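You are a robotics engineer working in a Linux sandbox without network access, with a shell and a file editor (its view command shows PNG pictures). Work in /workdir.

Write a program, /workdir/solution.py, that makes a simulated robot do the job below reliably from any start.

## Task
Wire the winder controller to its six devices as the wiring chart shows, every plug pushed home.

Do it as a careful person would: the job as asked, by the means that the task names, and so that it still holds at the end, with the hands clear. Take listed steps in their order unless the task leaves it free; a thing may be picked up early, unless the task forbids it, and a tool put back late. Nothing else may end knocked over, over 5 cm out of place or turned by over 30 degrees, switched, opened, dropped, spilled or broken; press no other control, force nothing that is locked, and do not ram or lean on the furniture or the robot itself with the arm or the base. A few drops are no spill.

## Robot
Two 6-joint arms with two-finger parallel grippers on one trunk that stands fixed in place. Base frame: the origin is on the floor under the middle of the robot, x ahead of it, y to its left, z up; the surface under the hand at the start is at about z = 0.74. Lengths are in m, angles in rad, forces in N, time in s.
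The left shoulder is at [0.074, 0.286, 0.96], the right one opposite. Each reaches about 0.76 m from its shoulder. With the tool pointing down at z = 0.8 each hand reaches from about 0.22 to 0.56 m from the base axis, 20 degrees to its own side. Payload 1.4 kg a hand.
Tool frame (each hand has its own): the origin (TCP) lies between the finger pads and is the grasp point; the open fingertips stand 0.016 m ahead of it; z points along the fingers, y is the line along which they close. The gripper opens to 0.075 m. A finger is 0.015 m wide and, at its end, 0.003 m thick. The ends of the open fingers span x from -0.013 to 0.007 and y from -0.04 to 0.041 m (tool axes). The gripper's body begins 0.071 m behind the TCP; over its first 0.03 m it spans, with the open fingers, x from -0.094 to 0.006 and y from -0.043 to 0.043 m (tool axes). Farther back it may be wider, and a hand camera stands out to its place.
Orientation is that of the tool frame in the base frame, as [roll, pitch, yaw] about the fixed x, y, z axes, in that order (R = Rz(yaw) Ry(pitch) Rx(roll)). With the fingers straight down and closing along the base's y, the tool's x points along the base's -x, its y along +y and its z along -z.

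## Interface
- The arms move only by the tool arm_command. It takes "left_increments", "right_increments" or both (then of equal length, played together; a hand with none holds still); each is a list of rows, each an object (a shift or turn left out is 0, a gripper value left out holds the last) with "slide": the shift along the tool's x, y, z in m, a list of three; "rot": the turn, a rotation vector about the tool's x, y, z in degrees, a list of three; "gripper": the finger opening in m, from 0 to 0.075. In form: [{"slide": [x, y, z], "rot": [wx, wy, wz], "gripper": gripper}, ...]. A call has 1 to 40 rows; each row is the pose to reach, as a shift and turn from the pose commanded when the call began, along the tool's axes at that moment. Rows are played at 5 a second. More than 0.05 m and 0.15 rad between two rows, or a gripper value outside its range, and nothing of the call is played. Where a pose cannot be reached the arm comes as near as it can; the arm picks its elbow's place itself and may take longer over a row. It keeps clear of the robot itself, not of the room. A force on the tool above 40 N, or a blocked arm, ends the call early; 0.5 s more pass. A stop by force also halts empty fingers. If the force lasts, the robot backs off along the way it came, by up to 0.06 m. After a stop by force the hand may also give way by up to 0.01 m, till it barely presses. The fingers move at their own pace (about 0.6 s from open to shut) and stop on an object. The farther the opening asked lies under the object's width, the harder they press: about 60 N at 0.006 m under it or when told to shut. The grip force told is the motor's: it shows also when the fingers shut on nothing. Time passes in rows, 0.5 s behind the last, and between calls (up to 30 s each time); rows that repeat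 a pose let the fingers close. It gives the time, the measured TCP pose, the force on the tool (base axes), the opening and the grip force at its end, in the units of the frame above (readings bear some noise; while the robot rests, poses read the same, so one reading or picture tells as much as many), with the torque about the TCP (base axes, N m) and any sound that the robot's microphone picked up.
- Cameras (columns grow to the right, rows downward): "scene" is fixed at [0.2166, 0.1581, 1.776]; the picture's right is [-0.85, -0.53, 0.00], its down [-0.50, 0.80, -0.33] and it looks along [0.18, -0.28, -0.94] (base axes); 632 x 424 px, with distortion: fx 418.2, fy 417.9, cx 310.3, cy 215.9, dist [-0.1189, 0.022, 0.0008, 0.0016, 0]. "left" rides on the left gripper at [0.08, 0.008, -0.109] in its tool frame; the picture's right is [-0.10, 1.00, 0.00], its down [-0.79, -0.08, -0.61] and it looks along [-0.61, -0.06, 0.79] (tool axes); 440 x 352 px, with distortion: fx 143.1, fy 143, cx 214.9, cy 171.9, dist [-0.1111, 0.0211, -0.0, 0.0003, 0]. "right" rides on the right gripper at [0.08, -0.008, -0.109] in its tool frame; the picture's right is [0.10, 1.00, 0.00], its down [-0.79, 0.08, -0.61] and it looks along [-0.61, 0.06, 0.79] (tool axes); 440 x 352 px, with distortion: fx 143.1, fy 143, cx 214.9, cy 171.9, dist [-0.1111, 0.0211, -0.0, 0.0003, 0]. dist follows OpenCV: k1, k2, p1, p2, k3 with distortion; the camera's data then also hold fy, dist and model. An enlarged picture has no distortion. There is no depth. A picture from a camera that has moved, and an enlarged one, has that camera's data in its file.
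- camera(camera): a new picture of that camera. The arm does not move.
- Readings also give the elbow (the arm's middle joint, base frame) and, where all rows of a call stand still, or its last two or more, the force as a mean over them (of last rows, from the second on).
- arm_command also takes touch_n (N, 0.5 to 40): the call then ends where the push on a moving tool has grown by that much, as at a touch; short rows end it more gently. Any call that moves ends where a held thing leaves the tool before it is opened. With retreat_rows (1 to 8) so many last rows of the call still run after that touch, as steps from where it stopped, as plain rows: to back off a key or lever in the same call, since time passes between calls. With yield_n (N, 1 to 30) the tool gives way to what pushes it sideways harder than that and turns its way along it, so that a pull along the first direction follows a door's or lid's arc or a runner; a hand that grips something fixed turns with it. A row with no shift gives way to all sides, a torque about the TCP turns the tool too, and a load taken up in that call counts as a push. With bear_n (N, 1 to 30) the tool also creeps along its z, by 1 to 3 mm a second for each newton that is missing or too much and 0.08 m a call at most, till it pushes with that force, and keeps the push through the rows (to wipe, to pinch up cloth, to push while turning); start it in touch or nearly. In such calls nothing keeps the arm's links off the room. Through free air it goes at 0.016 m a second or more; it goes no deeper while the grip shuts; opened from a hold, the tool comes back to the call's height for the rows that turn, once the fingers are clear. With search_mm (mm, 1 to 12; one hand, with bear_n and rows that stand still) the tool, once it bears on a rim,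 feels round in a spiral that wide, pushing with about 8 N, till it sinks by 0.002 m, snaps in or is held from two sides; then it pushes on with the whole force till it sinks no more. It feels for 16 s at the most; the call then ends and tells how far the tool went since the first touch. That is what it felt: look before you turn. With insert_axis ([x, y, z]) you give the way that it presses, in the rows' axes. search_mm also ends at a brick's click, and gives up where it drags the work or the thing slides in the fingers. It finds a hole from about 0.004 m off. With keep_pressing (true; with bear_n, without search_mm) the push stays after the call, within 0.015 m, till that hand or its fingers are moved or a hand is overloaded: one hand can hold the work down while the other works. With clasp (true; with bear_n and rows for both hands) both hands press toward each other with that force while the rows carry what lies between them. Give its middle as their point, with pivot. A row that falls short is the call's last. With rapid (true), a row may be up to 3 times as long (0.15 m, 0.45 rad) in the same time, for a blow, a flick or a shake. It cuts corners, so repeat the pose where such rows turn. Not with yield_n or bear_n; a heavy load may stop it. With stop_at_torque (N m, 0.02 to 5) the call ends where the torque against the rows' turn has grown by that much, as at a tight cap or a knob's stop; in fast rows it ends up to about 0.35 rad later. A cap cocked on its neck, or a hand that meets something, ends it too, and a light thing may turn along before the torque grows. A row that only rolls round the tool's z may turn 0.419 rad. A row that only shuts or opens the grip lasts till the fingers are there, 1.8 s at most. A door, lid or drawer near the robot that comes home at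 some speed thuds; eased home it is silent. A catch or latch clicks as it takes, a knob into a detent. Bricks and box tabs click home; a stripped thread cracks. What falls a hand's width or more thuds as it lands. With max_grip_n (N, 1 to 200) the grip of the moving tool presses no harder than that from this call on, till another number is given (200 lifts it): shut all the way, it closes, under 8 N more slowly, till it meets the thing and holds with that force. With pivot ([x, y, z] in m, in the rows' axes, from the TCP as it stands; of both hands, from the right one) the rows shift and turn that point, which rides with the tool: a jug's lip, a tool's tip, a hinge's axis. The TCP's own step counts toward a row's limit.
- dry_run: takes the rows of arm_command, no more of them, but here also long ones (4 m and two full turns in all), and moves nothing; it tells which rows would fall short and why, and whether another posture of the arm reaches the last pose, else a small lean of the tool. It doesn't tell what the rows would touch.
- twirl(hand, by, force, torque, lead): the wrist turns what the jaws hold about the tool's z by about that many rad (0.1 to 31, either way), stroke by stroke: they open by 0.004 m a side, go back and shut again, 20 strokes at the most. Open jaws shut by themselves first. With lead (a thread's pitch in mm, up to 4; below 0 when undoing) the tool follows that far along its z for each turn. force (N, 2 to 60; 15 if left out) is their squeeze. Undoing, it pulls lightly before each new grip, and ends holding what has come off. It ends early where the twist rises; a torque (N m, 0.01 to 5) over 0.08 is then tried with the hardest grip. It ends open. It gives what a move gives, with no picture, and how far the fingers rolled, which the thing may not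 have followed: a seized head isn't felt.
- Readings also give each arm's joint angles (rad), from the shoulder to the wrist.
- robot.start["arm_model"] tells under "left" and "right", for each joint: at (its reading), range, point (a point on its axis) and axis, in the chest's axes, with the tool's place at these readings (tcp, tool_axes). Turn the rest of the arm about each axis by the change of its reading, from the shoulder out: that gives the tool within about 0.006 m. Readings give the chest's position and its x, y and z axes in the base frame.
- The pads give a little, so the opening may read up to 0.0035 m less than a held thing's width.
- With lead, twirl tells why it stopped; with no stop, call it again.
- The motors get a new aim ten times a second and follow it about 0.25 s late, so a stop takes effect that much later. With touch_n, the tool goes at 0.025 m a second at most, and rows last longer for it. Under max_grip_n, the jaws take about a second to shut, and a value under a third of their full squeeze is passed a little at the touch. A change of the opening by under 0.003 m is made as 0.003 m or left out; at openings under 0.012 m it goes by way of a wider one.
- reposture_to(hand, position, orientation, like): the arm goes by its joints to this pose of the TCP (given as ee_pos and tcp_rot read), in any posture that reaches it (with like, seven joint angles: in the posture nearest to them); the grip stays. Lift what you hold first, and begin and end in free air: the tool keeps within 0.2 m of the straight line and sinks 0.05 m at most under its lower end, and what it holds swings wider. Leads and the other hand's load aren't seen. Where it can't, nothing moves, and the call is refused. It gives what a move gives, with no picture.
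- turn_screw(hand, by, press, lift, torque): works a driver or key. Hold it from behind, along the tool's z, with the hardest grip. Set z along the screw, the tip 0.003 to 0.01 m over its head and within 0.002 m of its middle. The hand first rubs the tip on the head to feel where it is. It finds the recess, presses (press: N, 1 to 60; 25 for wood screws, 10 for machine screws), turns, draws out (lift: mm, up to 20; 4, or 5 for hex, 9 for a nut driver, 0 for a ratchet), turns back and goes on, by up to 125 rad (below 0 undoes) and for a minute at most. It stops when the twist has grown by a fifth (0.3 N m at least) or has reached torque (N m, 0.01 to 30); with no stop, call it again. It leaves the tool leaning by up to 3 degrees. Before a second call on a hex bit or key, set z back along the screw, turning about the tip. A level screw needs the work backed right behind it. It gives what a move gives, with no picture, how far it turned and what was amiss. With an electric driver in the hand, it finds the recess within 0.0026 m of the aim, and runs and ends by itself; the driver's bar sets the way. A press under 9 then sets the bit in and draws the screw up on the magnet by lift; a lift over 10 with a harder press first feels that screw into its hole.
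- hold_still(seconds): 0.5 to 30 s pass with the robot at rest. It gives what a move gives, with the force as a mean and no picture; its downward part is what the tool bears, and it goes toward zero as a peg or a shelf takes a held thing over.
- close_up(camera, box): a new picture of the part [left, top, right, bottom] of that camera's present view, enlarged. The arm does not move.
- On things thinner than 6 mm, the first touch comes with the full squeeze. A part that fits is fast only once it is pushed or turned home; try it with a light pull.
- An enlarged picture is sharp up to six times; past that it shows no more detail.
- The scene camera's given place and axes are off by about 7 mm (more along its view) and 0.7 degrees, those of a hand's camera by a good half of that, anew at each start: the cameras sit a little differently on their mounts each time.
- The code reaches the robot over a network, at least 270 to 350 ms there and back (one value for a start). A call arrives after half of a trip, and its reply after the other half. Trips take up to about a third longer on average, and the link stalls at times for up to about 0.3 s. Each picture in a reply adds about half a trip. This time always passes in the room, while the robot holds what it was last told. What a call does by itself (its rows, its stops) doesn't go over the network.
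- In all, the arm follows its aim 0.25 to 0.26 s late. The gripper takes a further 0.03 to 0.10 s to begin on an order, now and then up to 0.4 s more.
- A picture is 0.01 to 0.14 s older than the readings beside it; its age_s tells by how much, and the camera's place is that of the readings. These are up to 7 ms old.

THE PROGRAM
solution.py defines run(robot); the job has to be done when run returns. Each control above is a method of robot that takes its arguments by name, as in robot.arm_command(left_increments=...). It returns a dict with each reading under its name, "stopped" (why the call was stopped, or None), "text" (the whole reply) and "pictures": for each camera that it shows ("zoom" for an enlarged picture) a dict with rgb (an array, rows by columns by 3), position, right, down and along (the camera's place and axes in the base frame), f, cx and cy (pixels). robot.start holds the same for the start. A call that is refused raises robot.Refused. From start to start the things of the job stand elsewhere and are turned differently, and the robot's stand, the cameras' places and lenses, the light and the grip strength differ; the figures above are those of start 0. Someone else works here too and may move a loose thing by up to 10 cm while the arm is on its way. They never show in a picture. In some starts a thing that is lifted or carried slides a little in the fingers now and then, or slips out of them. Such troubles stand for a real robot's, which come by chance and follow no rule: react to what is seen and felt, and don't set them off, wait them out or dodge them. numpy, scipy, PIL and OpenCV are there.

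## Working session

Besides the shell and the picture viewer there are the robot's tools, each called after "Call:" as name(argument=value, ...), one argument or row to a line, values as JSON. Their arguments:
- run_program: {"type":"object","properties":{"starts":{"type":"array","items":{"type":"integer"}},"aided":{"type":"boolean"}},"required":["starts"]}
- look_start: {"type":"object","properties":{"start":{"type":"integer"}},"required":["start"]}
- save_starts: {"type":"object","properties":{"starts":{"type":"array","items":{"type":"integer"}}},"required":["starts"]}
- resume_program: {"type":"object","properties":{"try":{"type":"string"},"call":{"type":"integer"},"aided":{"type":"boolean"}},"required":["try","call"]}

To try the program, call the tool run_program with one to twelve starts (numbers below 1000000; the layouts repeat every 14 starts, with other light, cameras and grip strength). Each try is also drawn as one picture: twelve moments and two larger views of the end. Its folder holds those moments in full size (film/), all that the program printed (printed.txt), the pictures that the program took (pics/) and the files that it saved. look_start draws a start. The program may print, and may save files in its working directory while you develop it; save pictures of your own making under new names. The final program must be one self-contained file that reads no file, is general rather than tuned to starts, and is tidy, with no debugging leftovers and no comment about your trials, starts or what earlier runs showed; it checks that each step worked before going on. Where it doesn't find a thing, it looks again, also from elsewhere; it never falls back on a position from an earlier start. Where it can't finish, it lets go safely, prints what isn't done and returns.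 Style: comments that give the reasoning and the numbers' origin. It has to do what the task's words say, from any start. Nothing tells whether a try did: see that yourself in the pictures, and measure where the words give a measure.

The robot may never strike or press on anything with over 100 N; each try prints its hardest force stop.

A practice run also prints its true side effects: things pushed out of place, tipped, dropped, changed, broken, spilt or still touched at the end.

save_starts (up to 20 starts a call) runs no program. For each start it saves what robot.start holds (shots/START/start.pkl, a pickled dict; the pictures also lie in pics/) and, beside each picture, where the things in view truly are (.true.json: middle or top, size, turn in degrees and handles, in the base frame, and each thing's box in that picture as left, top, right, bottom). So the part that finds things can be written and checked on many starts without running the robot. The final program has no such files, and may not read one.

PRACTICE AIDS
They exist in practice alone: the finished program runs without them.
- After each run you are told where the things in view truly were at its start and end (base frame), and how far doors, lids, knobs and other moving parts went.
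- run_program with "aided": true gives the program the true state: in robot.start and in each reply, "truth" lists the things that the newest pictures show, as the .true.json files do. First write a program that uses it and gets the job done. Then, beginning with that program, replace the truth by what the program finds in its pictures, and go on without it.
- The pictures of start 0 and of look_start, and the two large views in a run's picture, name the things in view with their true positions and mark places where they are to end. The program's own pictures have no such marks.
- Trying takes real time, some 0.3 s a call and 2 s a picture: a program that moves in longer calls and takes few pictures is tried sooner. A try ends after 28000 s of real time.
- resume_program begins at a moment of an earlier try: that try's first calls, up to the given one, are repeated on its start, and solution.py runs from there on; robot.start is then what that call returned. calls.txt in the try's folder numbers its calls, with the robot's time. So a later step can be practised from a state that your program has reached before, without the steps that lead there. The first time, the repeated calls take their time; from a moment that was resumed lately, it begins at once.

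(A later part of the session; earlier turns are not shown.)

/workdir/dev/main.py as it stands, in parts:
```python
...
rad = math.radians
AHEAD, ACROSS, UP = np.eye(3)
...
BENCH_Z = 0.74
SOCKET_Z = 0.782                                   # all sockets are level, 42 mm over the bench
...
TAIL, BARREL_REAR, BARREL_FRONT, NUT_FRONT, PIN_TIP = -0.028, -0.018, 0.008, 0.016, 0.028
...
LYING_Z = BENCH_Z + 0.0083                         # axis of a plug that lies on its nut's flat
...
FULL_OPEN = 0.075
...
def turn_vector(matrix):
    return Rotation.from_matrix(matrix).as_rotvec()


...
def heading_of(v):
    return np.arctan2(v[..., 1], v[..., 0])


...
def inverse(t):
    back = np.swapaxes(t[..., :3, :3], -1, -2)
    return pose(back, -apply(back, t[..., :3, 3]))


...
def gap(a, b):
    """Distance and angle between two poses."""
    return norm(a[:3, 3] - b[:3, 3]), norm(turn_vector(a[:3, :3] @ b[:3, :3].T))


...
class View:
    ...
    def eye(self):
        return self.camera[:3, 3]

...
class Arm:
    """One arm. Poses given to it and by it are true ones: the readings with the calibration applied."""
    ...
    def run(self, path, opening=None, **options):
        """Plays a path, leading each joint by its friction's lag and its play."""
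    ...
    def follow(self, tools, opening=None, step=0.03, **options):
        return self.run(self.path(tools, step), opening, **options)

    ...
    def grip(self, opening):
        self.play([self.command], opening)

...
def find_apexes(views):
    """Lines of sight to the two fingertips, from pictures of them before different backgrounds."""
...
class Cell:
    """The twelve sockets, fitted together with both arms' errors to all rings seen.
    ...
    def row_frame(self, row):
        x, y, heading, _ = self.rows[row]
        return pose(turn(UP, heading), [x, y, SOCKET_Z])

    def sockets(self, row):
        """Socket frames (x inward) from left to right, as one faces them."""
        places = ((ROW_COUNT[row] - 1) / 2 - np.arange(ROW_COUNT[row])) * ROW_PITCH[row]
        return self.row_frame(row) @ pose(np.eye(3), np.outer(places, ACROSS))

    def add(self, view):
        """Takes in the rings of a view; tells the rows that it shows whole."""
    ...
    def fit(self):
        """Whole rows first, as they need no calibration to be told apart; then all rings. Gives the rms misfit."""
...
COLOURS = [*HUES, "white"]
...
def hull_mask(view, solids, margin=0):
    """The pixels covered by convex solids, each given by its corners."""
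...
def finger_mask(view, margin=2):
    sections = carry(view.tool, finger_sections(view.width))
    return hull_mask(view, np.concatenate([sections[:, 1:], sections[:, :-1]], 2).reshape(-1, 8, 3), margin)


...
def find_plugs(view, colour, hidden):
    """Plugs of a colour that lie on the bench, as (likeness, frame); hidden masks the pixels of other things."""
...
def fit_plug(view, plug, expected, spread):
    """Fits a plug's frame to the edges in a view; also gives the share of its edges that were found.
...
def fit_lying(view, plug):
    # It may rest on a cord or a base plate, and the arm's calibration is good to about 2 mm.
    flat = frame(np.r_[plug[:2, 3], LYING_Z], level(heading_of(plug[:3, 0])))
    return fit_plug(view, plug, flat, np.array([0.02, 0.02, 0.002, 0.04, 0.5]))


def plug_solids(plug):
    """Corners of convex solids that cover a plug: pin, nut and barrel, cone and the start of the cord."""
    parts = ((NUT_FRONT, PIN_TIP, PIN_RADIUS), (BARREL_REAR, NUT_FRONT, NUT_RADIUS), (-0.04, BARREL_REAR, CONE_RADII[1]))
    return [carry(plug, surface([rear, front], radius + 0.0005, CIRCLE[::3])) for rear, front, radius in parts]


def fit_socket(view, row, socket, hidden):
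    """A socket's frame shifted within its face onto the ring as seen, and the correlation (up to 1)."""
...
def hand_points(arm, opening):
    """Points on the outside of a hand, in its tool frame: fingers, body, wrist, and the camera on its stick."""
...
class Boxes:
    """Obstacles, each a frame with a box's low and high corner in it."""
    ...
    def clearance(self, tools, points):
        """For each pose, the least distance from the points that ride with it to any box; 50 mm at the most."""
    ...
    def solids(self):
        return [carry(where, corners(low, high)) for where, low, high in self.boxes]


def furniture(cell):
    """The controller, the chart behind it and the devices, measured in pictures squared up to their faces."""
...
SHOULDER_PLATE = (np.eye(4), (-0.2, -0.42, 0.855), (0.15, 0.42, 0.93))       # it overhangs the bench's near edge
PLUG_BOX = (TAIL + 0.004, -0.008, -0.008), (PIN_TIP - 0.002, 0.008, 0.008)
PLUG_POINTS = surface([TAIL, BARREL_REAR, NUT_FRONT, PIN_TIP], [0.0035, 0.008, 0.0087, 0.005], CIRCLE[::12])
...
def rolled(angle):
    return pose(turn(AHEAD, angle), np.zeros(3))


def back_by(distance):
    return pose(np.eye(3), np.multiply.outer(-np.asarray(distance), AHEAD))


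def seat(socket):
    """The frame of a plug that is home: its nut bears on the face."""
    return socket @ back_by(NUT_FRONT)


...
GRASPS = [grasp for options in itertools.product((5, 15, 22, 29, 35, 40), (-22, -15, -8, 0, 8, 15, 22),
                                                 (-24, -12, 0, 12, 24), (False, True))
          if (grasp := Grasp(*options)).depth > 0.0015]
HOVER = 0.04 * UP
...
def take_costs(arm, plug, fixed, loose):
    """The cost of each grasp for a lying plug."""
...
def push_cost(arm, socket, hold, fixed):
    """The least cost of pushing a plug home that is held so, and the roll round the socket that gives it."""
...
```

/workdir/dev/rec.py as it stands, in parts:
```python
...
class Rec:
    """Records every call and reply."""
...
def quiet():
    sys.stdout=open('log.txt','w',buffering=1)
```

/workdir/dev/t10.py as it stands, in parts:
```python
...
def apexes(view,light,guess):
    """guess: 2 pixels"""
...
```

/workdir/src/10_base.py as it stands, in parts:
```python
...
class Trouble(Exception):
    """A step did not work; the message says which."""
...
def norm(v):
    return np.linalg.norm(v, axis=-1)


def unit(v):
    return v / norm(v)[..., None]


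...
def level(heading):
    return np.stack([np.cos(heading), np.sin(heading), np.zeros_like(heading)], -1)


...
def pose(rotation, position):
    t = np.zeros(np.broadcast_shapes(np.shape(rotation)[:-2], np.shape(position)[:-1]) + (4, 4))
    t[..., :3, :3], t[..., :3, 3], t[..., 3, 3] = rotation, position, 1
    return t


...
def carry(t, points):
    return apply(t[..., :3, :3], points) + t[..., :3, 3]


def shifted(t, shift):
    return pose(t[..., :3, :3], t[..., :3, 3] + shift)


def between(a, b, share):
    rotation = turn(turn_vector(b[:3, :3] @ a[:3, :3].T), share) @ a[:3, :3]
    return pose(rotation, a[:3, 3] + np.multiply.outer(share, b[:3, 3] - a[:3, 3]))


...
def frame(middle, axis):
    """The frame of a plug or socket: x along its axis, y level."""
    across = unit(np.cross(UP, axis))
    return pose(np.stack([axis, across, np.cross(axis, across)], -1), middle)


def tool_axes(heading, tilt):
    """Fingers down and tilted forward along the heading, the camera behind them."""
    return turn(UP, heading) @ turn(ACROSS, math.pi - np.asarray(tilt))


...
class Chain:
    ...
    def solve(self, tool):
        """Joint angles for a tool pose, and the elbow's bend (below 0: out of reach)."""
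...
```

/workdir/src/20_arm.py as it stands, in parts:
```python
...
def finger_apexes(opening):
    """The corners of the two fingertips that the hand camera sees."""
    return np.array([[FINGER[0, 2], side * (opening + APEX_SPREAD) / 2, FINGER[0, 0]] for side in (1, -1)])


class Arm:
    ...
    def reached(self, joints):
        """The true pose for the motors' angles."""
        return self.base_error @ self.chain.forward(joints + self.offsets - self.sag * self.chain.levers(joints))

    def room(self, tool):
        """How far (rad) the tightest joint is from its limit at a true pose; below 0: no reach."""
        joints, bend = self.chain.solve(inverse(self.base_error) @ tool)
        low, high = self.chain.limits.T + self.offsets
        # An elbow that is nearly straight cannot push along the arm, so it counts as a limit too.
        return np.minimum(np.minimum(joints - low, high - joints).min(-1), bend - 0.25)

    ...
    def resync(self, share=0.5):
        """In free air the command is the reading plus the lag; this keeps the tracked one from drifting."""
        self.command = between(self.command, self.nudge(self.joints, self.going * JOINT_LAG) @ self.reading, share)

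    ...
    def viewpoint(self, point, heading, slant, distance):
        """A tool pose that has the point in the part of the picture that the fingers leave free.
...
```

```bash
cd /workdir && cat src/40_plugs.py src/50_space.py
```

```text
# ---- Plugs in pictures -------------------------------------------------------------------
# Hue and half its range, in degrees; the bench is green, at about 140.
HUES = {"red": (358, 13), "orange": (23, 11), "yellow": (49, 14), "blue": (213, 20), "purple": (275, 25)}
COLOURS = [*HUES, "white"]
# The plug's radius along its axis, the cord included, for telling what it hides.
PROFILE = np.array([(-0.05, CORD_RADIUS + 0.001), (TAIL, CONE_RADII[0]), (BARREL_REAR - 1e-5, CONE_RADII[1]),
                    (BARREL_REAR, BARREL_RADIUS), (BARREL_FRONT, BARREL_RADIUS), (BARREL_FRONT + 1e-5, NUT_RADIUS),
                    (NUT_FRONT, NUT_RADIUS), (NUT_FRONT + 1e-5, PIN_RADIUS), (PIN_TIP, PIN_RADIUS)])


def colour_masks(rgb):
    """Which pixels have each lead's colour, and which the grey of metal or the bench's green."""
    hue, saturation, value = cv2.split(cv2.cvtColor(cv2.GaussianBlur(rgb, (0, 0), 0.8) / 255, cv2.COLOR_RGB2HSV))
    masks = {name: (np.abs((hue - middle + 180) % 360 - 180) < half) & (saturation > 0.33) & (value > 0.15)
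             for name, (middle, half) in HUES.items()}
    masks["bench"] = (np.abs(hue - 140) < 30) & (saturation > 0.3)
    bench = np.median(value[masks["bench"]]) if masks["bench"].any() else 0.5
    masks["grey"] = (saturation < 0.3) & (value > 0.5 * bench)
    masks["white"] = (saturation < 0.22) & (value > 1.2 * bench)
    return masks


def hull_mask(view, solids, margin=0):
    """The pixels covered by convex solids, each given by its corners."""
    mask = np.zeros(view.rgb.shape[:2], np.uint8)
    for corners in solids:
        if (carry(inverse(view.camera), corners)[:, 2] > 0.02).all():
            cv2.fillConvexPoly(mask, cv2.convexHull(np.round(view.project(corners)).astype(np.int32)), 1)
    return cv2.dilate(mask, np.ones((2 * margin + 1,) * 2)) > 0


def finger_mask(view, margin=2):
    sections = carry(view.tool, finger_sections(view.width))
    return hull_mask(view, np.concatenate([sections[:, 1:], sections[:, :-1]], 2).reshape(-1, 8, 3), margin)


def pick_pixels(view, mask, pixels, outside=False):
    rows, columns = (np.clip(np.round(pixels[..., k]).astype(int), 0, mask.shape[1 - k] - 1) for k in (1, 0))
    return np.where(view.inside(pixels), mask[rows, columns], outside)


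def facing(plug, eye):
    """The plug's frame, rolled so that its z points toward the eye."""
    axis = plug[..., :3, 0]
    across = unit(np.cross(eye - plug[..., :3, 3], axis))
    return pose(np.stack([axis, across, np.cross(axis, across)], -1), plug[..., :3, 3])


def surface(along, radius, angles):
    """Points round the axis in a facing frame; angle 0 faces the eye."""
    along, radius, angles = np.broadcast_arrays(np.reshape(along, (-1, 1)), np.reshape(radius, (-1, 1)), angles)
    return np.stack([along, radius * np.sin(angles), radius * np.cos(angles)], -1).reshape(-1, 3)


PROBES = {"barrel": surface([-0.015, -0.01, -0.005, 0, 0.005], BARREL_RADIUS, np.radians([-50, 0, 50])),
          "cone": surface([-0.031, -0.026, -0.022], [CORD_RADIUS, 0.004, 0.005], [0.0]),
          "nut": surface([0.0105, 0.014], NUT_RADIUS, np.radians([-45, 0, 45])),
          "pin": surface([0.02, 0.025], PIN_RADIUS, [0.0]),
          "beside": surface([-0.027, -0.014, -0.005, 0.004], [0.0095, 0.011, 0.011, 0.011], np.radians([-90, 90]))}


def plug_likeness(view, colour, plugs):
    """0 to 1 for each of the poses: a coloured barrel and cone, a grey nut and pin, and nothing like it beside."""
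    frames = facing(plugs, view.eye)[..., None, :, :]
    pixels = {part: view.project(carry(frames, points)) for part, points in PROBES.items()}
    light = {part: sample(view.rgb[..., 1], pixels[part]) for part in pixels}
    score = 1.0
    for part, where in pixels.items():
        coloured = pick_pixels(view, view.masks[colour], where)
        if colour == "white" and part != "barrel":     # the nut is a duller white
            coloured &= light[part] > 0.83 * np.median(light["barrel"], -1, keepdims=True)
        good = {"barrel": coloured, "cone": coloured, "beside": ~coloured}.get(
            part, pick_pixels(view, view.masks["grey"], where) & ~coloured)
        shown = ~pick_pixels(view, view.masks["fingers"], where, outside=True)
        # A hidden probe counts as half a hit.
        share = np.where(shown, good, 0.5).mean(-1)
        score = score * {"barrel": share ** 2, "cone": 0.5 + share / 2, "pin": 0.7 + 0.3 * share}.get(part, share)
    return score


def masks_of(view):
    if not hasattr(view, "masks"):
        view.masks = dict(colour_masks(view.rgb), fingers=finger_mask(view))
    return view.masks


def find_plugs(view, colour, hidden):
    """Plugs of a colour that lie on the bench, as (likeness, frame); hidden masks the pixels of other things."""
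    mask = cv2.morphologyEx((masks_of(view)[colour] & ~hidden).astype(np.uint8), cv2.MORPH_CLOSE, np.ones((3, 3)))
    depth = cv2.distanceTransform(mask, cv2.DIST_L2, 5)
    rows, columns = np.nonzero((depth > 2.5) & (depth == cv2.dilate(depth, np.ones((5, 5)))))
    places = view.on_level(np.column_stack([columns, rows]), LYING_Z)
    radii = depth[rows, columns] * view.pixel_size(places)
    found, tried = [], []
    for k in np.argsort(-radii):
        # A barrel is 8 mm in radius, a cord 2; farther off than 0.55 m a plug is too small to judge.
        if (0.005 < radii[k] < 0.013 and norm(places[k] - view.eye) < 0.55
                and all(norm(places[k] - other) > 0.007 for other in tried)):
            tried.append(places[k])
            axes = level(np.radians(np.arange(0, 360, 7.5)))[:, None]
            plugs = frame(places[k] + axes * np.linspace(-0.006, 0.016, 12)[:, None], axes).reshape(-1, 4, 4)
            scores = plug_likeness(view, colour, plugs)
            best = plugs[scores > 0.97 * scores.max()] if scores.max() > 0.3 else []
            if len(best):
                found.append((scores.max(), frame(best[:, :3, 3].mean(0), unit(best[:, :3, 0].mean(0)))))
    plugs = []
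    for score, plug in sorted(found, key=lambda item: -item[0]):
        if all(norm(plug[:3, 3] - other[:3, 3]) > 0.016 for _, other in plugs):
            plugs.append((score, plug))
    return plugs


def plug_edges(plug, eye):
    """Points on the edges of a plug that the eye can see, and points just beyond them along those edges."""
    seen_from = facing(plug, eye)
    eye = carry(inverse(seen_from), eye)
    points, ahead = [], []
    for first, last, count in ((1, 2, 5), (3, 4, 12), (5, 6, 3), (7, 8, 4)):       # outlines of the four parts
        along, radius = np.linspace(PROFILE[first], PROFILE[last], count + 2).T
        slope = (radius[-1] - radius[0]) / (along[-1] - along[0])
        angle = math.acos(np.clip((radius[0] + slope * (eye[0] - along[0])) / eye[2], -1, 1))
        points.append(surface(along[1:-1], radius[1:-1], [-angle, angle]))
        ahead.append(surface(along[2:], radius[2:], [-angle, angle]))
    for along, radius in ((BARREL_REAR, BARREL_RADIUS), (BARREL_FRONT, BARREL_RADIUS if eye[0] < 0 else NUT_RADIUS),
                          (NUT_FRONT, NUT_RADIUS), (PIN_TIP - 0.0007, PIN_RADIUS - 0.0002)):
        points.append(surface(along, radius, CIRCLE))
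        ahead.append(surface(along, radius, CIRCLE + 0.02))
    points, ahead = np.concatenate(points), np.concatenate(ahead)
    sight = points + unit(eye - points) * np.arange(0.001, 0.04, 0.001)[:, None, None]
    seen = (norm(sight[..., 1:]) > np.interp(sight[..., 0], *PROFILE.T, right=0) - 0.0001).all(0)
    local = inverse(plug) @ seen_from
    return carry(local, points[seen]), carry(local, ahead[seen])


def fit_plug(view, plug, expected, spread):
    """Fits a plug's frame to the edges in a view; also gives the share of its edges that were found.

    It is drawn toward the expected frame, by the spread of the shift (x, y, z) and the turn (y, z) in that frame.
    """
    image = cv2.GaussianBlur(view.rgb, (0, 0), 0.7)
    millimetre = 0.001 / view.pixel_size(plug[:3, 3])

    def moved(numbers):
        return expected @ pose(turn(np.r_[0, numbers[3:]]), numbers[:3])

    start = inverse(expected) @ plug
    numbers, share = np.r_[start[:3, 3], -math.asin(start[2, 0]), heading_of(start[:3, 0])], 0.0
    for reach in (2.5, 2.0, 1.5, 1.0, 0.8, 0.8):   # mm to each side of where an edge should be
        points, ahead = plug_edges(moved(numbers), view.eye)
        pixels = view.project(carry(moved(numbers), points))
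        normals = unit(view.project(carry(moved(numbers), ahead)) - pixels) @ [[0, 1], [-1, 0]]
        shown = ~pick_pixels(view, masks_of(view)["fingers"], pixels, outside=True)
        if shown.sum() < 25:
            return plug, 0.0
        points, pixels, normals = points[shown], pixels[shown], normals[shown]
        steps = np.linspace(-1, 1, 41)[:, None] * max(reach * millimetre, 2.0)
        strength = norm(np.gradient(sample(image, pixels + steps[..., None] * normals), steps[:, 0], axis=0))
        # The strongest change of colour across the edge counts, a near one more than a far one.
        peak = (strength * (1 - 0.5 * (steps / steps[-1]) ** 2)).argmax(0)
        height = np.take_along_axis(strength, peak[None], 0)[0]
        weight = (np.abs(steps - steps[peak, 0]) < 2) * np.maximum(strength - 0.7 * height, 0) + 1e-9
        offsets = (steps * weight).sum(0) / weight.sum(0) / millimetre
        trust = np.clip(height / 8, 0, 1) * (peak % 40 > 0)
        slopes = np.column_stack([dot(view.project(carry(moved(numbers + 1e-5 * change), points)) - pixels, normals)
                                  for change in np.eye(5)]) / 1e-5 / millimetre
        step = np.zeros(5)
        for _ in range(6):
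            # Neighbouring points err together, so each counts as less sure (0.6 mm) than it is.
            weight = trust / (1 + ((offsets - slopes @ step) / (0.35 * reach)) ** 2) / 0.6 ** 2
            step = np.linalg.solve((slopes.T * weight) @ slopes + np.diag(spread ** -2.0),
                                   (slopes.T * weight) @ offsets - numbers / spread ** 2)
        numbers = numbers + step
        share = np.mean((np.abs(offsets - slopes @ step) < max(0.45, 0.7 / millimetre)) & (trust > 0.4))
    return moved(numbers), float(share)


def fit_lying(view, plug):
    # It may rest on a cord or a base plate, and the arm's calibration is good to about 2 mm.
    flat = frame(np.r_[plug[:2, 3], LYING_Z], level(heading_of(plug[:3, 0])))
    return fit_plug(view, plug, flat, np.array([0.02, 0.02, 0.002, 0.04, 0.5]))


def plug_solids(plug):
    """Corners of convex solids that cover a plug: pin, nut and barrel, cone and the start of the cord."""
    parts = ((NUT_FRONT, PIN_TIP, PIN_RADIUS), (BARREL_REAR, NUT_FRONT, NUT_RADIUS), (-0.04, BARREL_REAR, CONE_RADII[1]))
    return [carry(plug, surface([rear, front], radius + 0.0005, CIRCLE[::3])) for rear, front, radius in parts]


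def fit_socket(view, row, socket, hidden):
    """A socket's frame shifted within its face onto the ring as seen, and the correlation (up to 1)."""
    step, half, play = 0.0002, 100, 30             # a patch 40 mm across that may be shifted by 6 mm
    z, y = np.mgrid[-half - play:half + play + 1, -half - play:half + play + 1] * step
    radius = np.hypot(y, z)
    # The light parts: round the hole and outside the controller's dark ring, or the device's white ring.
    light = ((radius > 0.0056) & (radius < 0.0096) | (radius > RING_RADIUS[row]) if row == "controller"
             else (radius > 0.0094) & (radius < RING_RADIUS[row]))
    pattern = cv2.GaussianBlur(light.astype(np.float32), (0, 0), 2)
    y, z, radius = (grid[play:-play, play:-play] for grid in (y, z, radius))
    pixels = view.project(carry(socket, np.stack([0 * y, y, z], -1)))
    shown = (~pick_pixels(view, hidden, pixels, outside=True) & (radius < half * step)).astype(np.float32)
    if shown.mean() < 0.05:
        return socket, 0.0
    patch = np.log(sample(view.rgb @ np.float32([0.2, 0.2, 0.6]), pixels) + 25).astype(np.float32)
    scores = np.nan_to_num(cv2.matchTemplate(pattern, patch, cv2.TM_CCOEFF_NORMED, mask=shown), posinf=0)
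    best = np.unravel_index(scores.argmax(), scores.shape)
    return socket @ pose(np.eye(3), [0, (play - best[1]) * step, (play - best[0]) * step]), float(scores.max())


# ---- Room to move, and ways to hold a plug -------------------------------------------------
def corners(low, high):
    return np.array(list(itertools.product(*zip(low, high))), float)


def hand_points(arm, opening):
    """Points on the outside of a hand, in its tool frame: fingers, body, wrist, and the camera on its stick."""
    sections = finger_sections(opening)
    fingers = np.linspace(sections[:, :-1], sections[:, 1:], 3, endpoint=False)
    body = list(itertools.product(np.linspace(-0.094, 0.006, 6), (-0.043, 0, 0.043), (-0.071, -0.1)))
    wrist = [(0.04 * math.cos(angle) - 0.044, 0.04 * math.sin(angle), z) for angle in CIRCLE[::6] for z in (-0.13, -0.17)]
    camera = arm.mount[:3, 3] + corners([-0.012] * 3, [0.012] * 3)
    stick = np.linspace([0.0, 0.0, -0.112], arm.mount[:3, 3], 5)
    return np.concatenate([np.reshape(part, (-1, 3)) for part in (fingers, sections[:, -1], body, wrist, camera, stick)])


class Boxes:
    """Obstacles, each a frame with a box's low and high corner in it."""

    def __init__(self, boxes):
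        self.boxes = boxes

    def clearance(self, tools, points):
        """For each pose, the least distance from the points that ride with it to any box; 50 mm at the most."""
        world = carry(tools[..., None, :, :], points)
        least = np.full(world.shape[:-2], 0.05)
        for where, low, high in self.boxes:
            local = (world - where[:3, 3]) @ where[:3, :3]
            beyond = np.maximum(low - local, local - high)
            deepest = np.maximum(np.maximum(beyond[..., 0], beyond[..., 1]), beyond[..., 2])
            if deepest.min() < 0.05:
                least = np.minimum(least, np.where(deepest > 0, norm(np.maximum(beyond, 0)), deepest).min(-1))
        return least

    def solids(self):
        return [carry(where, corners(low, high)) for where, low, high in self.boxes]


def furniture(cell):
    """The controller, the chart behind it and the devices, measured in pictures squared up to their faces."""
    floor, boxes = BENCH_Z - SOCKET_Z, []
    for row in cell.rows:
        if row == "controller":
            boxes += [(cell.row_frame(row), (0, -0.188, floor), (0.066, 0.188, 0.055)),
                      (cell.row_frame(row), (0, -0.215, floor), (0.066, 0.215, floor + 0.003)),
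                      (cell.row_frame(row), (0.105, -0.29, floor), (0.4, 0.27, 0.35))]
        else:
            for socket in cell.sockets(row):
                boxes += [(socket, (0, -0.027, floor), (0.09, 0.027, 0.027)),
                          (socket, (-0.002, -0.039, floor), (0.1, 0.039, floor + 0.007))]
    return boxes


SHOULDER_PLATE = (np.eye(4), (-0.2, -0.42, 0.855), (0.15, 0.42, 0.93))       # it overhangs the bench's near edge
PLUG_BOX = (TAIL + 0.004, -0.008, -0.008), (PIN_TIP - 0.002, 0.008, 0.008)
PLUG_POINTS = surface([TAIL, BARREL_REAR, NUT_FRONT, PIN_TIP], [0.0035, 0.008, 0.0087, 0.005], CIRCLE[::12])
PAD_MIDDLE = -0.009                                # the pads lie on the barrel's rear two thirds


def rolled(angle):
    return pose(turn(AHEAD, angle), np.zeros(3))


def back_by(distance):
    return pose(np.eye(3), np.multiply.outer(-np.asarray(distance), AHEAD))


def seat(socket):
    """The frame of a plug that is home: its nut bears on the face."""
    return socket @ back_by(NUT_FRONT)


class Grasp:
    """A way to take a lying plug. The hand is tilted along the plug, and may be rolled round it to get past a
    wall, or be turned off its line (the closing fingers square it up), or face it from the pin's side."""

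    def __init__(self, tilt, roll, swing, flipped):
        self.tilt, self.roll, self.swing, self.flipped = rad(tilt), rad(roll), rad(swing), flipped
        self.opening = 2 * (BARREL_RADIUS / math.cos(self.swing) + 0.012 * math.tan(abs(self.swing)) + 0.0045)
        # How far the tips can reach past the plug's axis with the lower one 1 mm off the bench.
        self.depth = (LYING_Z - BENCH_Z - 0.001 - (self.opening / 2 + 0.002) * math.sin(abs(self.roll))) / math.cos(self.roll)
        axes = tool_axes(0.0, self.tilt)
        front, rear = (apply(axes, FINGER[:3, [k, 3, 0]] * [1, 0, 1]) for k in (1, 2))
        height = rear[0, 2] + self.depth
        front = np.r_[rear[:1], front]
        middle = sum(np.interp(height, edge[:, 2], edge[:, 0]) for edge in (front, rear)) / 2
        hold = pose(turn(UP, math.pi * flipped), np.zeros(3)) @ pose(axes, [-middle, 0, -height])
        self.hold = back_by(-PAD_MIDDLE) @ hold                                  # the tool in the held plug's frame
        self.take = back_by(-PAD_MIDDLE) @ pose(turn(UP, self.swing), np.zeros(3)) @ rolled(self.roll) @ hold
        self.cost = abs(roll) / 12 + abs(swing) / 15 + max(0.0, 0.005 - self.depth) / 0.001


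GRASPS = [grasp for options in itertools.product((5, 15, 22, 29, 35, 40), (-22, -15, -8, 0, 8, 15, 22),
                                                 (-24, -12, 0, 12, 24), (False, True))
          if (grasp := Grasp(*options)).depth > 0.0015]
HOVER = 0.04 * UP


def shortfall(value, least, enough):
    """A cost: 0 with enough, rising to 4 at the least that will do, and prohibitive under it."""
    return np.where(value < least, 100.0, 4 * np.clip((enough - value) / (enough - least), 0, 1) ** 2)


def reach_cost(arm, *tools):
    return shortfall(np.min([arm.room(tool) for tool in tools], 0), 0.04, 0.3)


def take_costs(arm, plug, fixed, loose):
    """The cost of each grasp for a lying plug."""
    tools = plug @ [grasp.take for grasp in GRASPS]
    costs = reach_cost(arm, tools, shifted(tools, HOVER)) + [grasp.cost for grasp in GRASPS]
    for opening in {grasp.opening for grasp in GRASPS}:
        which = (costs < 50) & [grasp.opening == opening for grasp in GRASPS]
        if which.any():
            points = hand_points(arm, opening)
            costs[which] += shortfall(fixed.clearance(tools[which], points), 0.0005, 0.008)
            # Other plugs give way, so they only count against a grasp.
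            costs[which] += np.minimum(shortfall(loose.clearance(tools[which], points), -0.002, 0.005), 8)
    return costs


def push_cost(arm, socket, hold, fixed):
    """The least cost of pushing a plug home that is held so, and the roll round the socket that gives it."""
    rolls = np.radians(np.arange(-35, 36, 5.0))
    # The soft arm must be told to go well beyond the seat to press.
    before, home, beyond = (seat(socket) @ back_by(distance) @ rolled(rolls) @ hold for distance in (0.05, 0.0, -0.025))
    costs = reach_cost(arm, before, beyond) + np.abs(rolls) / rad(20)
    costs += shortfall(fixed.clearance(home, hand_points(arm, 2 * BARREL_RADIUS)), 0.004, 0.013)
    return costs.min(), rolls[costs.argmin()]
```

```bash
cd /workdir && cat dev/build.sh dev/rec.py dev/draw.py dev/old.py dev/t22.py; cat solution.py; ls dev runs
```

```text
#!/bin/sh
cd /workdir; cat src/*.py > dev/main.py
import pickle,sys,time,zlib
class Rec:
    """Records every call and reply."""
    def __init__(s,robot,name='calls.pkl'):
        s._r=robot; s.start=robot.start; s.Refused=robot.Refused; s.n=0; s._f=open(name,'wb'); pickle.dump(('start',{},robot.start,0),s._f)
    def __getattr__(s,k):
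        if k.startswith('__'): raise AttributeError(k)
        def f(**kw):
            t=time.time(); r=getattr(s._r,k)(**kw); s.n+=1
            pickle.dump((k,kw,r,time.time()-t),s._f); s._f.flush(); return r
        return f
def load(path):
    out=[]; f=open(path,'rb')
    while True:
        try: out.append(pickle.load(f))
        except Exception: return out
def quiet():
    sys.stdout=open('log.txt','w',buffering=1)
from main import *
def canvas(v,k=2): return cv2.resize(np.ascontiguousarray(v.rgb[...,::-1]).astype(np.uint8),None,fx=k,fy=k,interpolation=cv2.INTER_CUBIC)
def dots(im,v,P,col=(255,255,0),k=2):
    for p in (v.project(P).reshape(-1,2)+0.5)*k-0.5:
        if abs(p).max()<5000: cv2.circle(im,(int(round(p[0])),int(round(p[1]))),0 if k==1 else 1,col,-1)
def drawplug(im,v,plug,txt='',k=2,col=(255,255,0)):
    dots(im,v,carry(plug,plug_edges(plug,v.eye)[0]),col,k); p=(v.project(plug[:3,3])*k).astype(int)
    if txt: cv2.putText(im,txt,(int(p[0])+12,int(p[1])-16),0,0.5,(0,0,0),3); cv2.putText(im,txt,(int(p[0])+12,int(p[1])-16),0,0.5,(255,255,255),1)
def sheet(ims,cols,out='/workdir/v/m.png',w=None):
    h0,w0=max(i.shape[0] for i in ims),max(i.shape[1] for i in ims); A=[]
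    for i in ims:
        c=np.zeros((h0,w0,3),np.uint8); c[:i.shape[0],:i.shape[1]]=i; A.append(c)
    while len(A)%cols: A.append(A[0]*0)
    m=np.vstack([np.hstack(A[i:i+cols]) for i in range(0,len(A),cols)])
    if w: m=cv2.resize(m,None,fx=w/m.shape[1],fy=w/m.shape[1],interpolation=cv2.INTER_AREA)
    cv2.imwrite(out,m)
from main import *
import main,pickle
def old_survey(f):
    V,M,st=pickle.load(open(f,'rb'))
    class Fake: start=st
    A={s:Arm(Fake,s) for s in ('left','right')}
    for v in V:
        v.rgb=v.rgb.astype(np.float32); v.arm=A[v.arm]; v.state=(v.stated,v.joints,v.lag/JOINT_LAG,v.arm.chain.levers(v.joints)); v.arm.place(v)
    cell=Cell(list(A.values()))
    for v in V: cell.add(v)
    for a in A.values():
        vs=[v for v in V if v.arm is a and v.tag=='fingers']; cell.apexes[a]=(finger_apexes(vs[0].width),find_apexes(vs))
    return V,A,cell
import sys,pickle,time,glob; sys.path.insert(0,'dev')
from old import *
import truth
np.set_printoptions(precision=1,suppress=True,linewidth=210)
print(len(GRASPS))
CH={'yellow':(0,'left',2),'orange':(1,'left',0),'purple':(2,'left',1),'white':(3,'right',0),'blue':(4,'right',1),'red':(5,'right',2)}
for s in (0,3,5,9):
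    V,A,cell=old_survey(f'runs/007_start{s}/survey.pkl'); cell.fit(); fixed=Boxes(furniture(cell)+[SHOULDER_PLATE]); P={}
    for v in V:
        hid=hull_mask(v,Boxes(furniture(cell)).solids())
        for c in COLOURS:
            for sc,p in find_plugs(v,c,hid):
                if sc>0.75: q,sh=fit_lying(v,p); P.setdefault(c,{})[bool(q[1,0]>0)]=q
    print('start',s)
    for c,(k,row,j) in CH.items():
        for end,S in ((row=='left',cell.sockets(row)[j]),(row!='left',cell.sockets('controller')[k])):
            if end not in P[c]: print(c,'missing'); continue
            p=P[c][end]; p=frame(np.r_[p[:2,3],LYING_Z],level(heading_of(p[:3,0]))); loose=Boxes([(q,*PLUG_BOX) for cc in P for e,q in P[cc].items() if (cc,e)!=(c,end)]); o=''; t=time.time()
            for a in A.values():
                tc=take_costs(a,p,fixed,loose); pc={g.tilt:push_cost(a,S,g.hold,fixed) for g in GRASPS if g.roll==0 and g.swing==0 and not g.flipped}
                tot=tc+[pc[g.tilt][0]+100*g.flipped+abs(g.tilt-rad(35))/rad(15) for g in GRASPS]; i=tot.argmin(); g=GRASPS[i]
                o+=' | %s any %5.1f push %5.1f best %5.1f t%d r%d s%d R%d'%(a.side[0],tc.min(),min(x[0] for x in pc.values()),tot[i],*np.degrees([g.tilt,g.roll,g.swing,pc[g.tilt][1]]).round())
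            print(' ',c[:3],p[:2,3]*1000,o,'%.1f'%(time.time()-t))
import sys
sys.path.insert(0,'/workdir/dev')
from main import *
import rec,pickle
def run(robot):
    robot=rec.Rec(robot); rec.quiet(); V=[]
    L,R=Arm(robot,'left'),Arm(robot,'right'); cell=Cell([L,R])
    def go(a,T): a.follow([T],by_joints=True,step=0.048); a.resync()
    def keep(v,tag): a=v.arm; v.arm=a.side; v.tag=tag; v.rgb=v.rgb.astype(np.uint8); v.lag=a.going*JOINT_LAG; v.torque=a.reply[a.side+'_torque']; V.append(v)
    def see(a,pt,h,sl,d,tag,zoom=2,roll=0):
        pt=np.array(pt); h=heading_of(pt-a.chain.point[0]) if h is None else rad(h)
        T=a.viewpoint(pt,h,rad(sl),d)
        if T is None: return
        T2=T@pose(turn(UP,rad(roll)),[0,0,0])
        go(a,T2 if a.room(T2)>0.1 else T); keep(a.look(pt,zoom),tag)
    def fingers(a): keep(a.look(carry(a.tool,finger_apexes(0).mean(0)),4),'fingers')
    go(L,pose(tool_axes(rad(30),0),[0.25,0.46,1.0]))
    C=np.array((0.53,-0.08,0.775))
    see(R,C,0,62,0.36,'row',1.9); fingers(R)
    q=R.joints.copy()
    for j in range(6):
        for s in (1,-1):
            R.follow([R.chain.forward(q+s*0.06*np.eye(6)[j]),R.chain.forward(q)],by_joints=True); keep(R.look(C,1.9),f'play{j}')
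    for h,sl,d,ro in ((25,50,.33,0),(-25,55,.33,10),(10,75,.36,0),(0,45,.4,-15),(35,65,.33,0),(-35,60,.33,0),(0,55,.28,15)): see(R,C,h,sl,d,'row',1.8,ro)
    for h,sl,d,ro in ((-90,52,.3,0),(-60,45,.26,0),(-110,60,.25,0),(-80,70,.25,10),(-50,60,.33,-10),(-90,40,.35,0)): see(R,(0.39,-0.42,0.775),h,sl,d,'row',2,ro)
    fingers(R)
    for h,sl,d,ro in ((90,60,.4,0),(70,65,.35,0),(105,65,.45,0),(85,75,.33,10)): see(R,(0.39,0.27,0.775),h,sl,d,'row',2.4,ro)
    fingers(R)
    pickle.dump((V,[],robot.start),open('survey.pkl','wb'))
dev:
__pycache__
build.sh
draw.py
lib0.py
main.py
mont.py
old.py
rec.py
rings0.py
t1.py
t10.py
t11.py
t12.py
t13.py
t14.py
t15.py
t16.py
t17.py
t18.py
t19.py
t2.py
t20.py
t21.py
t22.py
t3.py
t4.py
t5.py
t6.py
t7.py
t8.py
t9.py
truth.py

runs:
002_start0
003_start0
004_start0
004_start3
005_start0
006_start0
006_start8
007_start0
007_start3
007_start5
007_start9
008_start10
008_start2
```

View /workdir/start0/pics/000_scene.png

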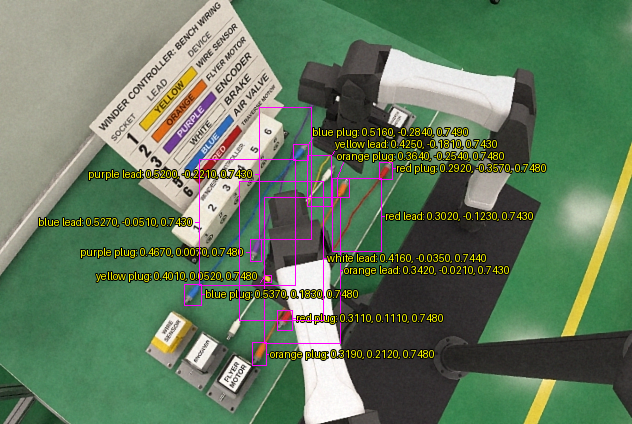

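```bash
cd /workdir && cat > src/60_bench.py <<'EOF'
# ---- Looking round and getting about -------------------------------------------------------
# The controller stands ahead of the robot and the devices to both sides: the inward heading of each row.
ROW_HEADING = {"controller": 0.0, "left": rad(90), "right": rad(-90)}
BENCH_MIDDLE = np.array([0.39, -0.08, SOCKET_Z])   # the middle of the hands' reach, as the survey's first aim


class Bench:
    """What is known of the bench, and the moves that keep clear of it."""

    def __init__(self, robot):
        self.robot = robot
        self.left, self.right = self.arms = [Arm(robot, side) for side in ("left", "right")]
        self.cell = Cell(self.arms)
        self.lying = {colour: [] for colour in COLOURS}    # frames of the loose plugs that have been seen
        self.seated = {}                                   # (row, place in the row) -> colour

    def socket(self, name):
        return self.cell.sockets(name[0])[name[1]]

    def fixed(self, but=None):
        plugs = [(seat(self.socket(name)), *PLUG_BOX) for name in self.seated if name != but]
        return Boxes([SHOULDER_PLATE, *furniture(self.cell), *plugs])

    def travel(self, arm, goal, opening=None, held=None):
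        """Takes the hand to a pose by the shortest of some ways that keeps clear; held: the plug in the tool frame."""
        other = self.arms[arm is self.left]
        if not other.parked and goal is not self.rest(arm):
            self.park(other)
        points = hand_points(arm, max(arm.width, opening or 0))
        if held is not None:
            points = np.concatenate([points, carry(held, PLUG_POINTS)])
        # Loose plugs and cords reach up to 25 mm over the bench.
        obstacles = Boxes([*self.fixed().boxes, (np.eye(4), (-1, -2, 0), (2, 2, BENCH_Z + 0.02))])
        start = arm.tool
        ends = obstacles.clearance(np.array([start, goal]), points)
        best = math.inf, None
        for rise, by_joints, detour in itertools.product((0, 0.03, 0.07, 0.12, 0.2), (False, True), (0, 0.05, 0.12)):
            height = min(start[2, 3], goal[2, 3]) + rise
            first, last = (shifted(end, UP * max(0.0, height - end[2, 3])) for end in (start, goal))
            middle = between(first, last, 0.5)
            middle = shifted(middle, detour * unit((BENCH_MIDDLE - 0.05 * AHEAD - middle[:3, 3]) * [1, 1, 0]))
            vias = [first, *([middle] if detour else []), last, goal]
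            length = sum(gap(a, b)[0] for a, b in zip([start, *vias], vias)) + 0.02 * by_joints
            if length < best[0]:
                path = arm.path(vias, 0.04, by_joints)
                cost = length + self.way_cost(arm, path, obstacles, points, ends)
                best = min(best, (cost, path), key=lambda item: item[0])
        if best[0] > 50:
            raise Trouble(f"no clear way for the {arm.side} hand")
        if not arm.run(best[1], opening):
            raise Trouble(f"the {arm.side} hand was stopped on its way: {arm.reply['stopped']}")
        arm.resync()

    @staticmethod
    def way_cost(arm, path, obstacles, points, ends):
        """In m of detour. Near its ends a way need have no more room than they have."""
        path = np.concatenate([[arm.solve(arm.tool)], path])
        steps = np.abs(np.diff(path, axis=0)).max()
        tools = arm.reached(np.linspace(path[:-1], path[1:], 3)[1:].swapaxes(0, 1).reshape(-1, 6))
        if steps > 0.5 or arm.room(tools).min() < min(0.01, arm.room(arm.tool) - 0.01):
            return 100.0
        away = norm(tools[:, None, :3, 3] - [arm.tool[:3, 3], tools[-1, :3, 3]])
        wanted = np.minimum(0.03, (ends + 0.3 * away).min(1) - 0.002)
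        lack = np.maximum(wanted - obstacles.clearance(tools, points), 0).max()
        return 100.0 if lack > 0.018 else 20 * lack + max(0.0, steps - 0.2)

    def rest(self, arm):
        """Raised beside the trunk, where the hand is out of the other's way."""
        if not hasattr(arm, "rest"):
            arm.rest = pose(tool_axes(arm.sign * rad(30), 0.0), [0.25, arm.sign * 0.46, 1.0])
        return arm.rest

    def park(self, arm):
        self.travel(arm, self.rest(arm))
        arm.parked = True

    def view_of(self, arm, point, heading, slant, distance, zoom):
        """A picture of a point from a slant, with the fingers open; None where the arm cannot get there."""
        tool = arm.viewpoint(point, heading, slant, distance)
        if tool is None:
            return None
        self.travel(arm, tool, FULL_OPEN)
        return arm.look(point, zoom)

    def find_row(self, arm, row, swing, slant, distance, zoom):
        """Looks till a picture shows the row whole: again at the rings it saw, else along the bench for some."""
        heading = ROW_HEADING[row]
        inward, along = level(heading), level(heading + rad(90))
        first = (self.cell.row_frame(row)[:3, 3] if row in self.cell.rows
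                 else BENCH_MIDDLE + inward * (0.14 if row == "controller" else 0.34))
        aims = [first + a * inward + b * along for a, b in ((0, 0), (0, 0.1), (0, -0.1), (0.1, 0), (-0.1, 0))]
        for attempt in range(8):
            aim = aims.pop(0) if aims else first
            view = self.view_of(arm, aim, heading + rad(swing + 12 * (attempt // 2 % 3) * (-1) ** attempt),
                                rad(slant), distance, zoom * 0.95 ** attempt)
            if view is not None:
                if row in self.cell.add(view):
                    return view
                rings = [carry(view.camera, ring[1]) for ring in view.rings if ring[0] == row]
                if rings:                          # their middle lies toward the missing ones, as seen from the aim
                    aims.insert(0, np.r_[(1.5 * np.mean(rings, 0) - 0.5 * aim)[:2], SOCKET_Z])
        raise Trouble(f"the {row} sockets were not found")

    def survey(self):
        """Each hand looks at all three rows; the sockets and both arms' errors are fitted to what they saw."""
        looks = {self.right: [("controller", 0, 62, 0.36, 1.9), ("right", 0, 52, 0.3, 2), ("right", 30, 48, 0.28, 2),
                              ("left", 0, 60, 0.4, 2.4), ("controller", 25, 52, 0.33, 1.8)],
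                 self.left: [("right", 0, 62, 0.45, 3), ("controller", -20, 62, 0.34, 1.9), ("left", 0, 46, 0.3, 2),
                             ("left", -35, 50, 0.3, 2)]}
        for arm in looks:
            tips = []
            for look in looks[arm]:
                self.find_row(arm, *look)
                if len(tips) < 3:
                    tips.append(arm.look(carry(arm.tool, finger_apexes(0).mean(0)), 4))
            rays = find_apexes(tips)
            if rays is not None:
                self.cell.apexes[arm] = finger_apexes(tips[0].width), rays
        misfit = self.cell.fit()
        print(f"survey: misfit {misfit:.2f}", {row: np.round(numbers, 3).tolist() for row, numbers in self.cell.rows.items()})

    def plugs_in(self, view, colour):
        hidden = hull_mask(view, self.fixed().solids()[1:], 1)
        return [plug for score, plug in find_plugs(view, colour, hidden) if score > 0.75]
EOF
cat > dev/ck.py <<'EOF'
import pickle,os,numpy as np
def save(job,name):
    r=job.robot; job.robot=None
    for a in job.arms: a.robot=None
    views=job.cell.views; job.cell.views=[]
    pickle.dump(job,open(name+'.ck','wb')); job.cell.views=views
    job.robot=r
    for a in job.arms: a.robot=r
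    print('checkpoint',name,'after call',getattr(r,'n',None))
def load(path,robot):
    job=pickle.load(open(path,'rb')); job.robot=robot
    for a in job.arms: a.robot=robot
    return job
EOF
sh dev/build.sh; cat dev/truth.py | head -30; python3 dev/truth.py 2>/dev/null | head -20; head -5 runs/007_start0/calls.txt
```

```text
import json,glob,numpy as np
def leads(s):
    out={}
    for f in glob.glob(f'/workdir/shots/{s%14}/pics/*.true.json'):
        for t in json.load(open(f))['things']:
            if t['name'].endswith('lead'): out.setdefault(t['name'].split()[0],{})['c']=np.array(t['corners'])[[0,2]]
            if t['name'].endswith('plug'): out.setdefault(t['name'].split()[0],{}).setdefault('p',{})[tuple(t['centre'])]=t['yaw']+90
    return out
if __name__=='__main__':
    for s in range(14):
        L=leads(s); o=f'{s:2d}'
        for c in ('red','orange','yellow','white','purple','blue'):
            e=L[c]['c']; e=e[np.argsort(-e[:,1])]; o+=' |%s %3d %4d %3d %4d'%(c[0],*(e[:,:2].ravel()*1000))
        print(o,max(p[2] for c in L.values() for p in c.get('p',{})))
 0 |r 310   84 293 -330 |o 322  185 361 -227 |y 404   25 446 -386 |w 403  172 419 -241 |p 473  -19 567 -422 |b 536  156 518 -257 0.749
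 1 |r 251   81 270 -333 |o 285  160 323 -252 |y 335   14 429 -369 |w 366  132 380 -281 |p 431  -56 510 -463 |b 538  191 483 -219 0.748
 2 |r 233  130 209 -283 |o 296  185 277 -229 |y 296   53 316 -361 |w 464  187 355 -212 |p 457   67 374 -337 |b 398  137 425 -274 0.748
 3 |r 244  126 305 -283 |o 326  207 315 -206 |y 354  105 401 -306 |w 464  221 456 -192 |p 438   86 501 -324 |b 533  264 497 -148 0.749
 4 |r 285   50 343 -359 |o 359  180 368 -234 |y 384   88 399 -326 |w 443  141 445 -273 |p 572  162 559 -252 |b 549   49 569 -362 0.749
 5 |r 245  118 233 -296 |o 270  227 290 -187 |y 336  194 342 -219 |w 403  200 388 -213 |p 429   94 494 -312 |b 502  179 447 -230 0.749
 6 |r 183   76 205 -334 |o 253  169 183 -238 |y 280   31 334 -379 |w 366  143 315 -268 |p 373   48 459 -343 |b 430   89 394 -323 0.749
 7 |r 188   82 217 -331 |o 265  173 252 -241 |y 286   61 301 -353 |w 358  174 348 -240 |p 453   37 419 -374 |b 409  117 455 -289 0.748
 8 |r 288  162 294 -252 |o 349  160 337 -254 |y 400   33 374 -380 |w 539  173 519 -234 |p 453   31 439 -383 |b 556   80 547 -333 0.748
 9 |r 176  101 177 -313 |o 220  183 263 -229 |y 271   30 302 -383 |w 356  123 390 -290 |p 381   31 463 -366 |b 474  193 406 -214 0.748
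10 |r 259  114 243 -299 |o 313  100 312 -314 |y 322   25 330 -389 |w 372   68 445 -333 |p 437   54 395 -355 |b 586  207 605 -206 0.749
11 |r 303  107 287 -307 |o 352  176 348 -238 |y 391   41 387 -373 |w 440  138 428 -276 |p 537   37 464 -370 |b 487  176 554 -232 0.748
12 |r 211  156 198 -257 |o 297  234 251 -178 |y 271  112 271 -299 |w 315  127 350 -286 |p 359  105 398 -307 |b 399  115 454 -295 0.749
13 |r 189  109 226 -303 |o 253  155 275 -258 |y 275   82 298 -331 |w 336   64 412 -343 |p 477  151 439 -258 |b 425   31 466 -380 0.749
1 3.5 s arm_command
2 7.7 s arm_command
3 8.0 s close_up
4 8.5 s close_up
5 10.6 s arm_command
```

```bash
cd /workdir && cat > solution.py <<'EOF'
import sys
sys.path.insert(0,'/workdir/dev')
from main import *
import rec,pickle,ck
np.set_printoptions(precision=1,suppress=True,linewidth=200)
def run(robot):
    robot=rec.Rec(robot); rec.quiet(); V=[]
    B=Bench(robot); B.survey(); ck.save(B,'survey')
    a=B.right; name=('right',1); S=B.socket(name)
    def keep(v,tag,**k): V.append((tag,v.rgb.astype(np.uint8),v.camera,v.tool,v.f,v.centre,v.width,k)); pickle.dump(V,open('views.pkl','wb'))
    v=B.view_of(a,np.array([0.47,-0.3,LYING_Z]),rad(-20),rad(12),0.3,2)
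    plug=fit_lying(v,B.plugs_in(v,'blue')[0])[0]; print('plug',plug[:3,3]*1000)
    plug=frame(np.r_[plug[:2,3],LYING_Z],level(heading_of(plug[:3,0])))
    fixed=B.fixed()
    pc={g.tilt:push_cost(a,S,g.hold,fixed) for g in GRASPS if g.roll==0 and g.swing==0 and not g.flipped}
    tot=take_costs(a,plug,fixed,Boxes([]))+[pc[g.tilt][0]+100*g.flipped+abs(g.tilt-rad(35))/rad(15) for g in GRASPS]
    g=GRASPS[tot.argmin()]; roll=pc[g.tilt][1]; print('grasp',np.degrees([g.tilt,g.roll,g.swing,roll]),tot.min())
    B.travel(a,shifted(plug@g.take,HOVER),0.045)
    v=a.look(plug[:3,3],4); p2=B.plugs_in(v,'blue'); print(len(p2)); plug,sh=fit_lying(v,p2[0] if p2 else plug); print('hover',plug[:3,3]*1000,sh); keep(v,'hover',plug=plug)
    plug=frame(np.r_[plug[:2,3],LYING_Z],level(heading_of(plug[:3,0])))
    T=plug@g.take
    a.follow([shifted(T,0.02*UP),T,T],g.opening,step=0.01); print('down',(a.tool[:3,3]-T[:3,3])*1000,a.force,a.reply['stopped'])
    v=a.look(plug[:3,3],4); keep(v,'down',plug=plug)
    a.grip(0.0); print('width',a.width,a.reply['text'])
    a.follow([shifted(a.tool,0.05*UP)],step=0.015); print('width',a.width)
    exp=a.tool@inverse(g.hold); v=a.look(exp[:3,3],5); p,sh=fit_plug(v,exp,exp,np.array([0.004,0.0007,0.002,0.1,0.03])); keep(v,'hand',plug=p)
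    held=inverse(v.tool)@p; d=inverse(exp)@p; print('in hand',d[:3,3]*1000,np.degrees(turn_vector(d[:3,:3])),sh)
    def at(back): return seat(S)@back_by(back)@rolled(roll)@inverse(held)
    B.travel(a,at(0.05),held=held)
    a.follow([at(0.022)],step=0.007); a.resync()
    v=a.look(S[:3,3],4); exp=v.tool@held; p,sh=fit_plug(v,exp,exp,np.array([0.003,0.0007,0.002,0.1,0.03])); 
    S2,sc=fit_socket(v,name[0],S,finger_mask(v)|hull_mask(v,plug_solids(p),1)); keep(v,'near',plug=p,socket=S2)
    print('near: plug moved',(inverse(exp)@p)[:3,3]*1000,sh,'socket',(inverse(S)@S2)[:3,3]*1000,sc,'tip in socket',carry(inverse(S2)@p,[PIN_TIP,0,0])*1000,np.degrees(turn_vector((inverse(S2)@p)[:3,:3])))
    B.x=dict(S=S2,held=inverse(v.tool)@p,roll=roll,name=name); ck.save(B,'near')
EOF
```

```text
(no output)
```

Call:
run_program(
  starts=[0],
)

```text
start 0: the program crashed; ended at 46 s after 28 calls; force stops 0; side effects: none; picture: runs/009_start0/film.png
truly, at the start (base frame, m): orange lead middle [0.342, -0.021, 0.743]; orange plug middle [0.319, 0.212, 0.748], turned 5.0 degrees; orange plug middle [0.364, -0.254, 0.748], turned -174.0 degrees; purple lead middle [0.52, -0.221, 0.743]; purple plug middle [0.467, 0.007, 0.748], turned 13.0 degrees; purple plug middle [0.573, -0.448, 0.748], turned -167.0 degrees; yellow lead middle [0.425, -0.181, 0.743]; yellow plug middle [0.401, 0.052, 0.748], turned 6.0 degrees; yellow plug middle [0.448, -0.413, 0.748], turned -175.0 degrees; red lead middle [0.302, -0.123, 0.743]; red plug middle [0.311, 0.111, 0.748], turned -2.0 degrees; red plug middle [0.292, -0.357, 0.748], turned 178.0 degrees; blue lead middle [0.527, -0.051, 0.743]; blue plug middle [0.537, 0.183, 0.748], turned -3.0 degrees; blue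 plug middle [0.516, -0.284, 0.749], turned 175.0 degrees; white lead middle [0.416, -0.035, 0.744]
truly, at the end (base frame, m): orange lead middle [0.342, -0.021, 0.743]; orange plug middle [0.319, 0.212, 0.748], turned 5.0 degrees; orange plug middle [0.364, -0.254, 0.748], turned -174.0 degrees; purple lead middle [0.52, -0.221, 0.743]; purple plug middle [0.467, 0.007, 0.748], turned 13.0 degrees; purple plug middle [0.573, -0.448, 0.748], turned -167.0 degrees; yellow lead middle [0.425, -0.181, 0.743]; yellow plug middle [0.401, 0.052, 0.748], turned 6.0 degrees; yellow plug middle [0.448, -0.413, 0.748], turned -175.0 degrees; red lead middle [0.302, -0.123, 0.743]; red plug middle [0.311, 0.111, 0.748], turned -2.0 degrees; red plug middle [0.292, -0.357, 0.748], turned 178.0 degrees; blue lead middle [0.527, -0.051, 0.743]; blue plug middle [0.537, 0.183, 0.748], turned -3.0 degrees; blue plug middle [0.516, -0.284, 0.749], turned 175.0 degrees; white lead middle [0.416, -0.035, 0.744]
Traceback (most recent call last):
  File "solution.py", line 8, in run
    B=Bench(robot); B.survey(); ck.save(B,'survey')
                    ~~~~~~~~^^
  File "/workdir/dev/main.py", line 1053, in survey
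    self.find_row(arm, *look)
    ~~~~~~~~~~~~~^^^^^^^^^^^^
  File "/workdir/dev/main.py", line 1042, in find_row
    raise Trouble(f"the {row} sockets were not found")
main.Trouble: the controller sockets were not found
```

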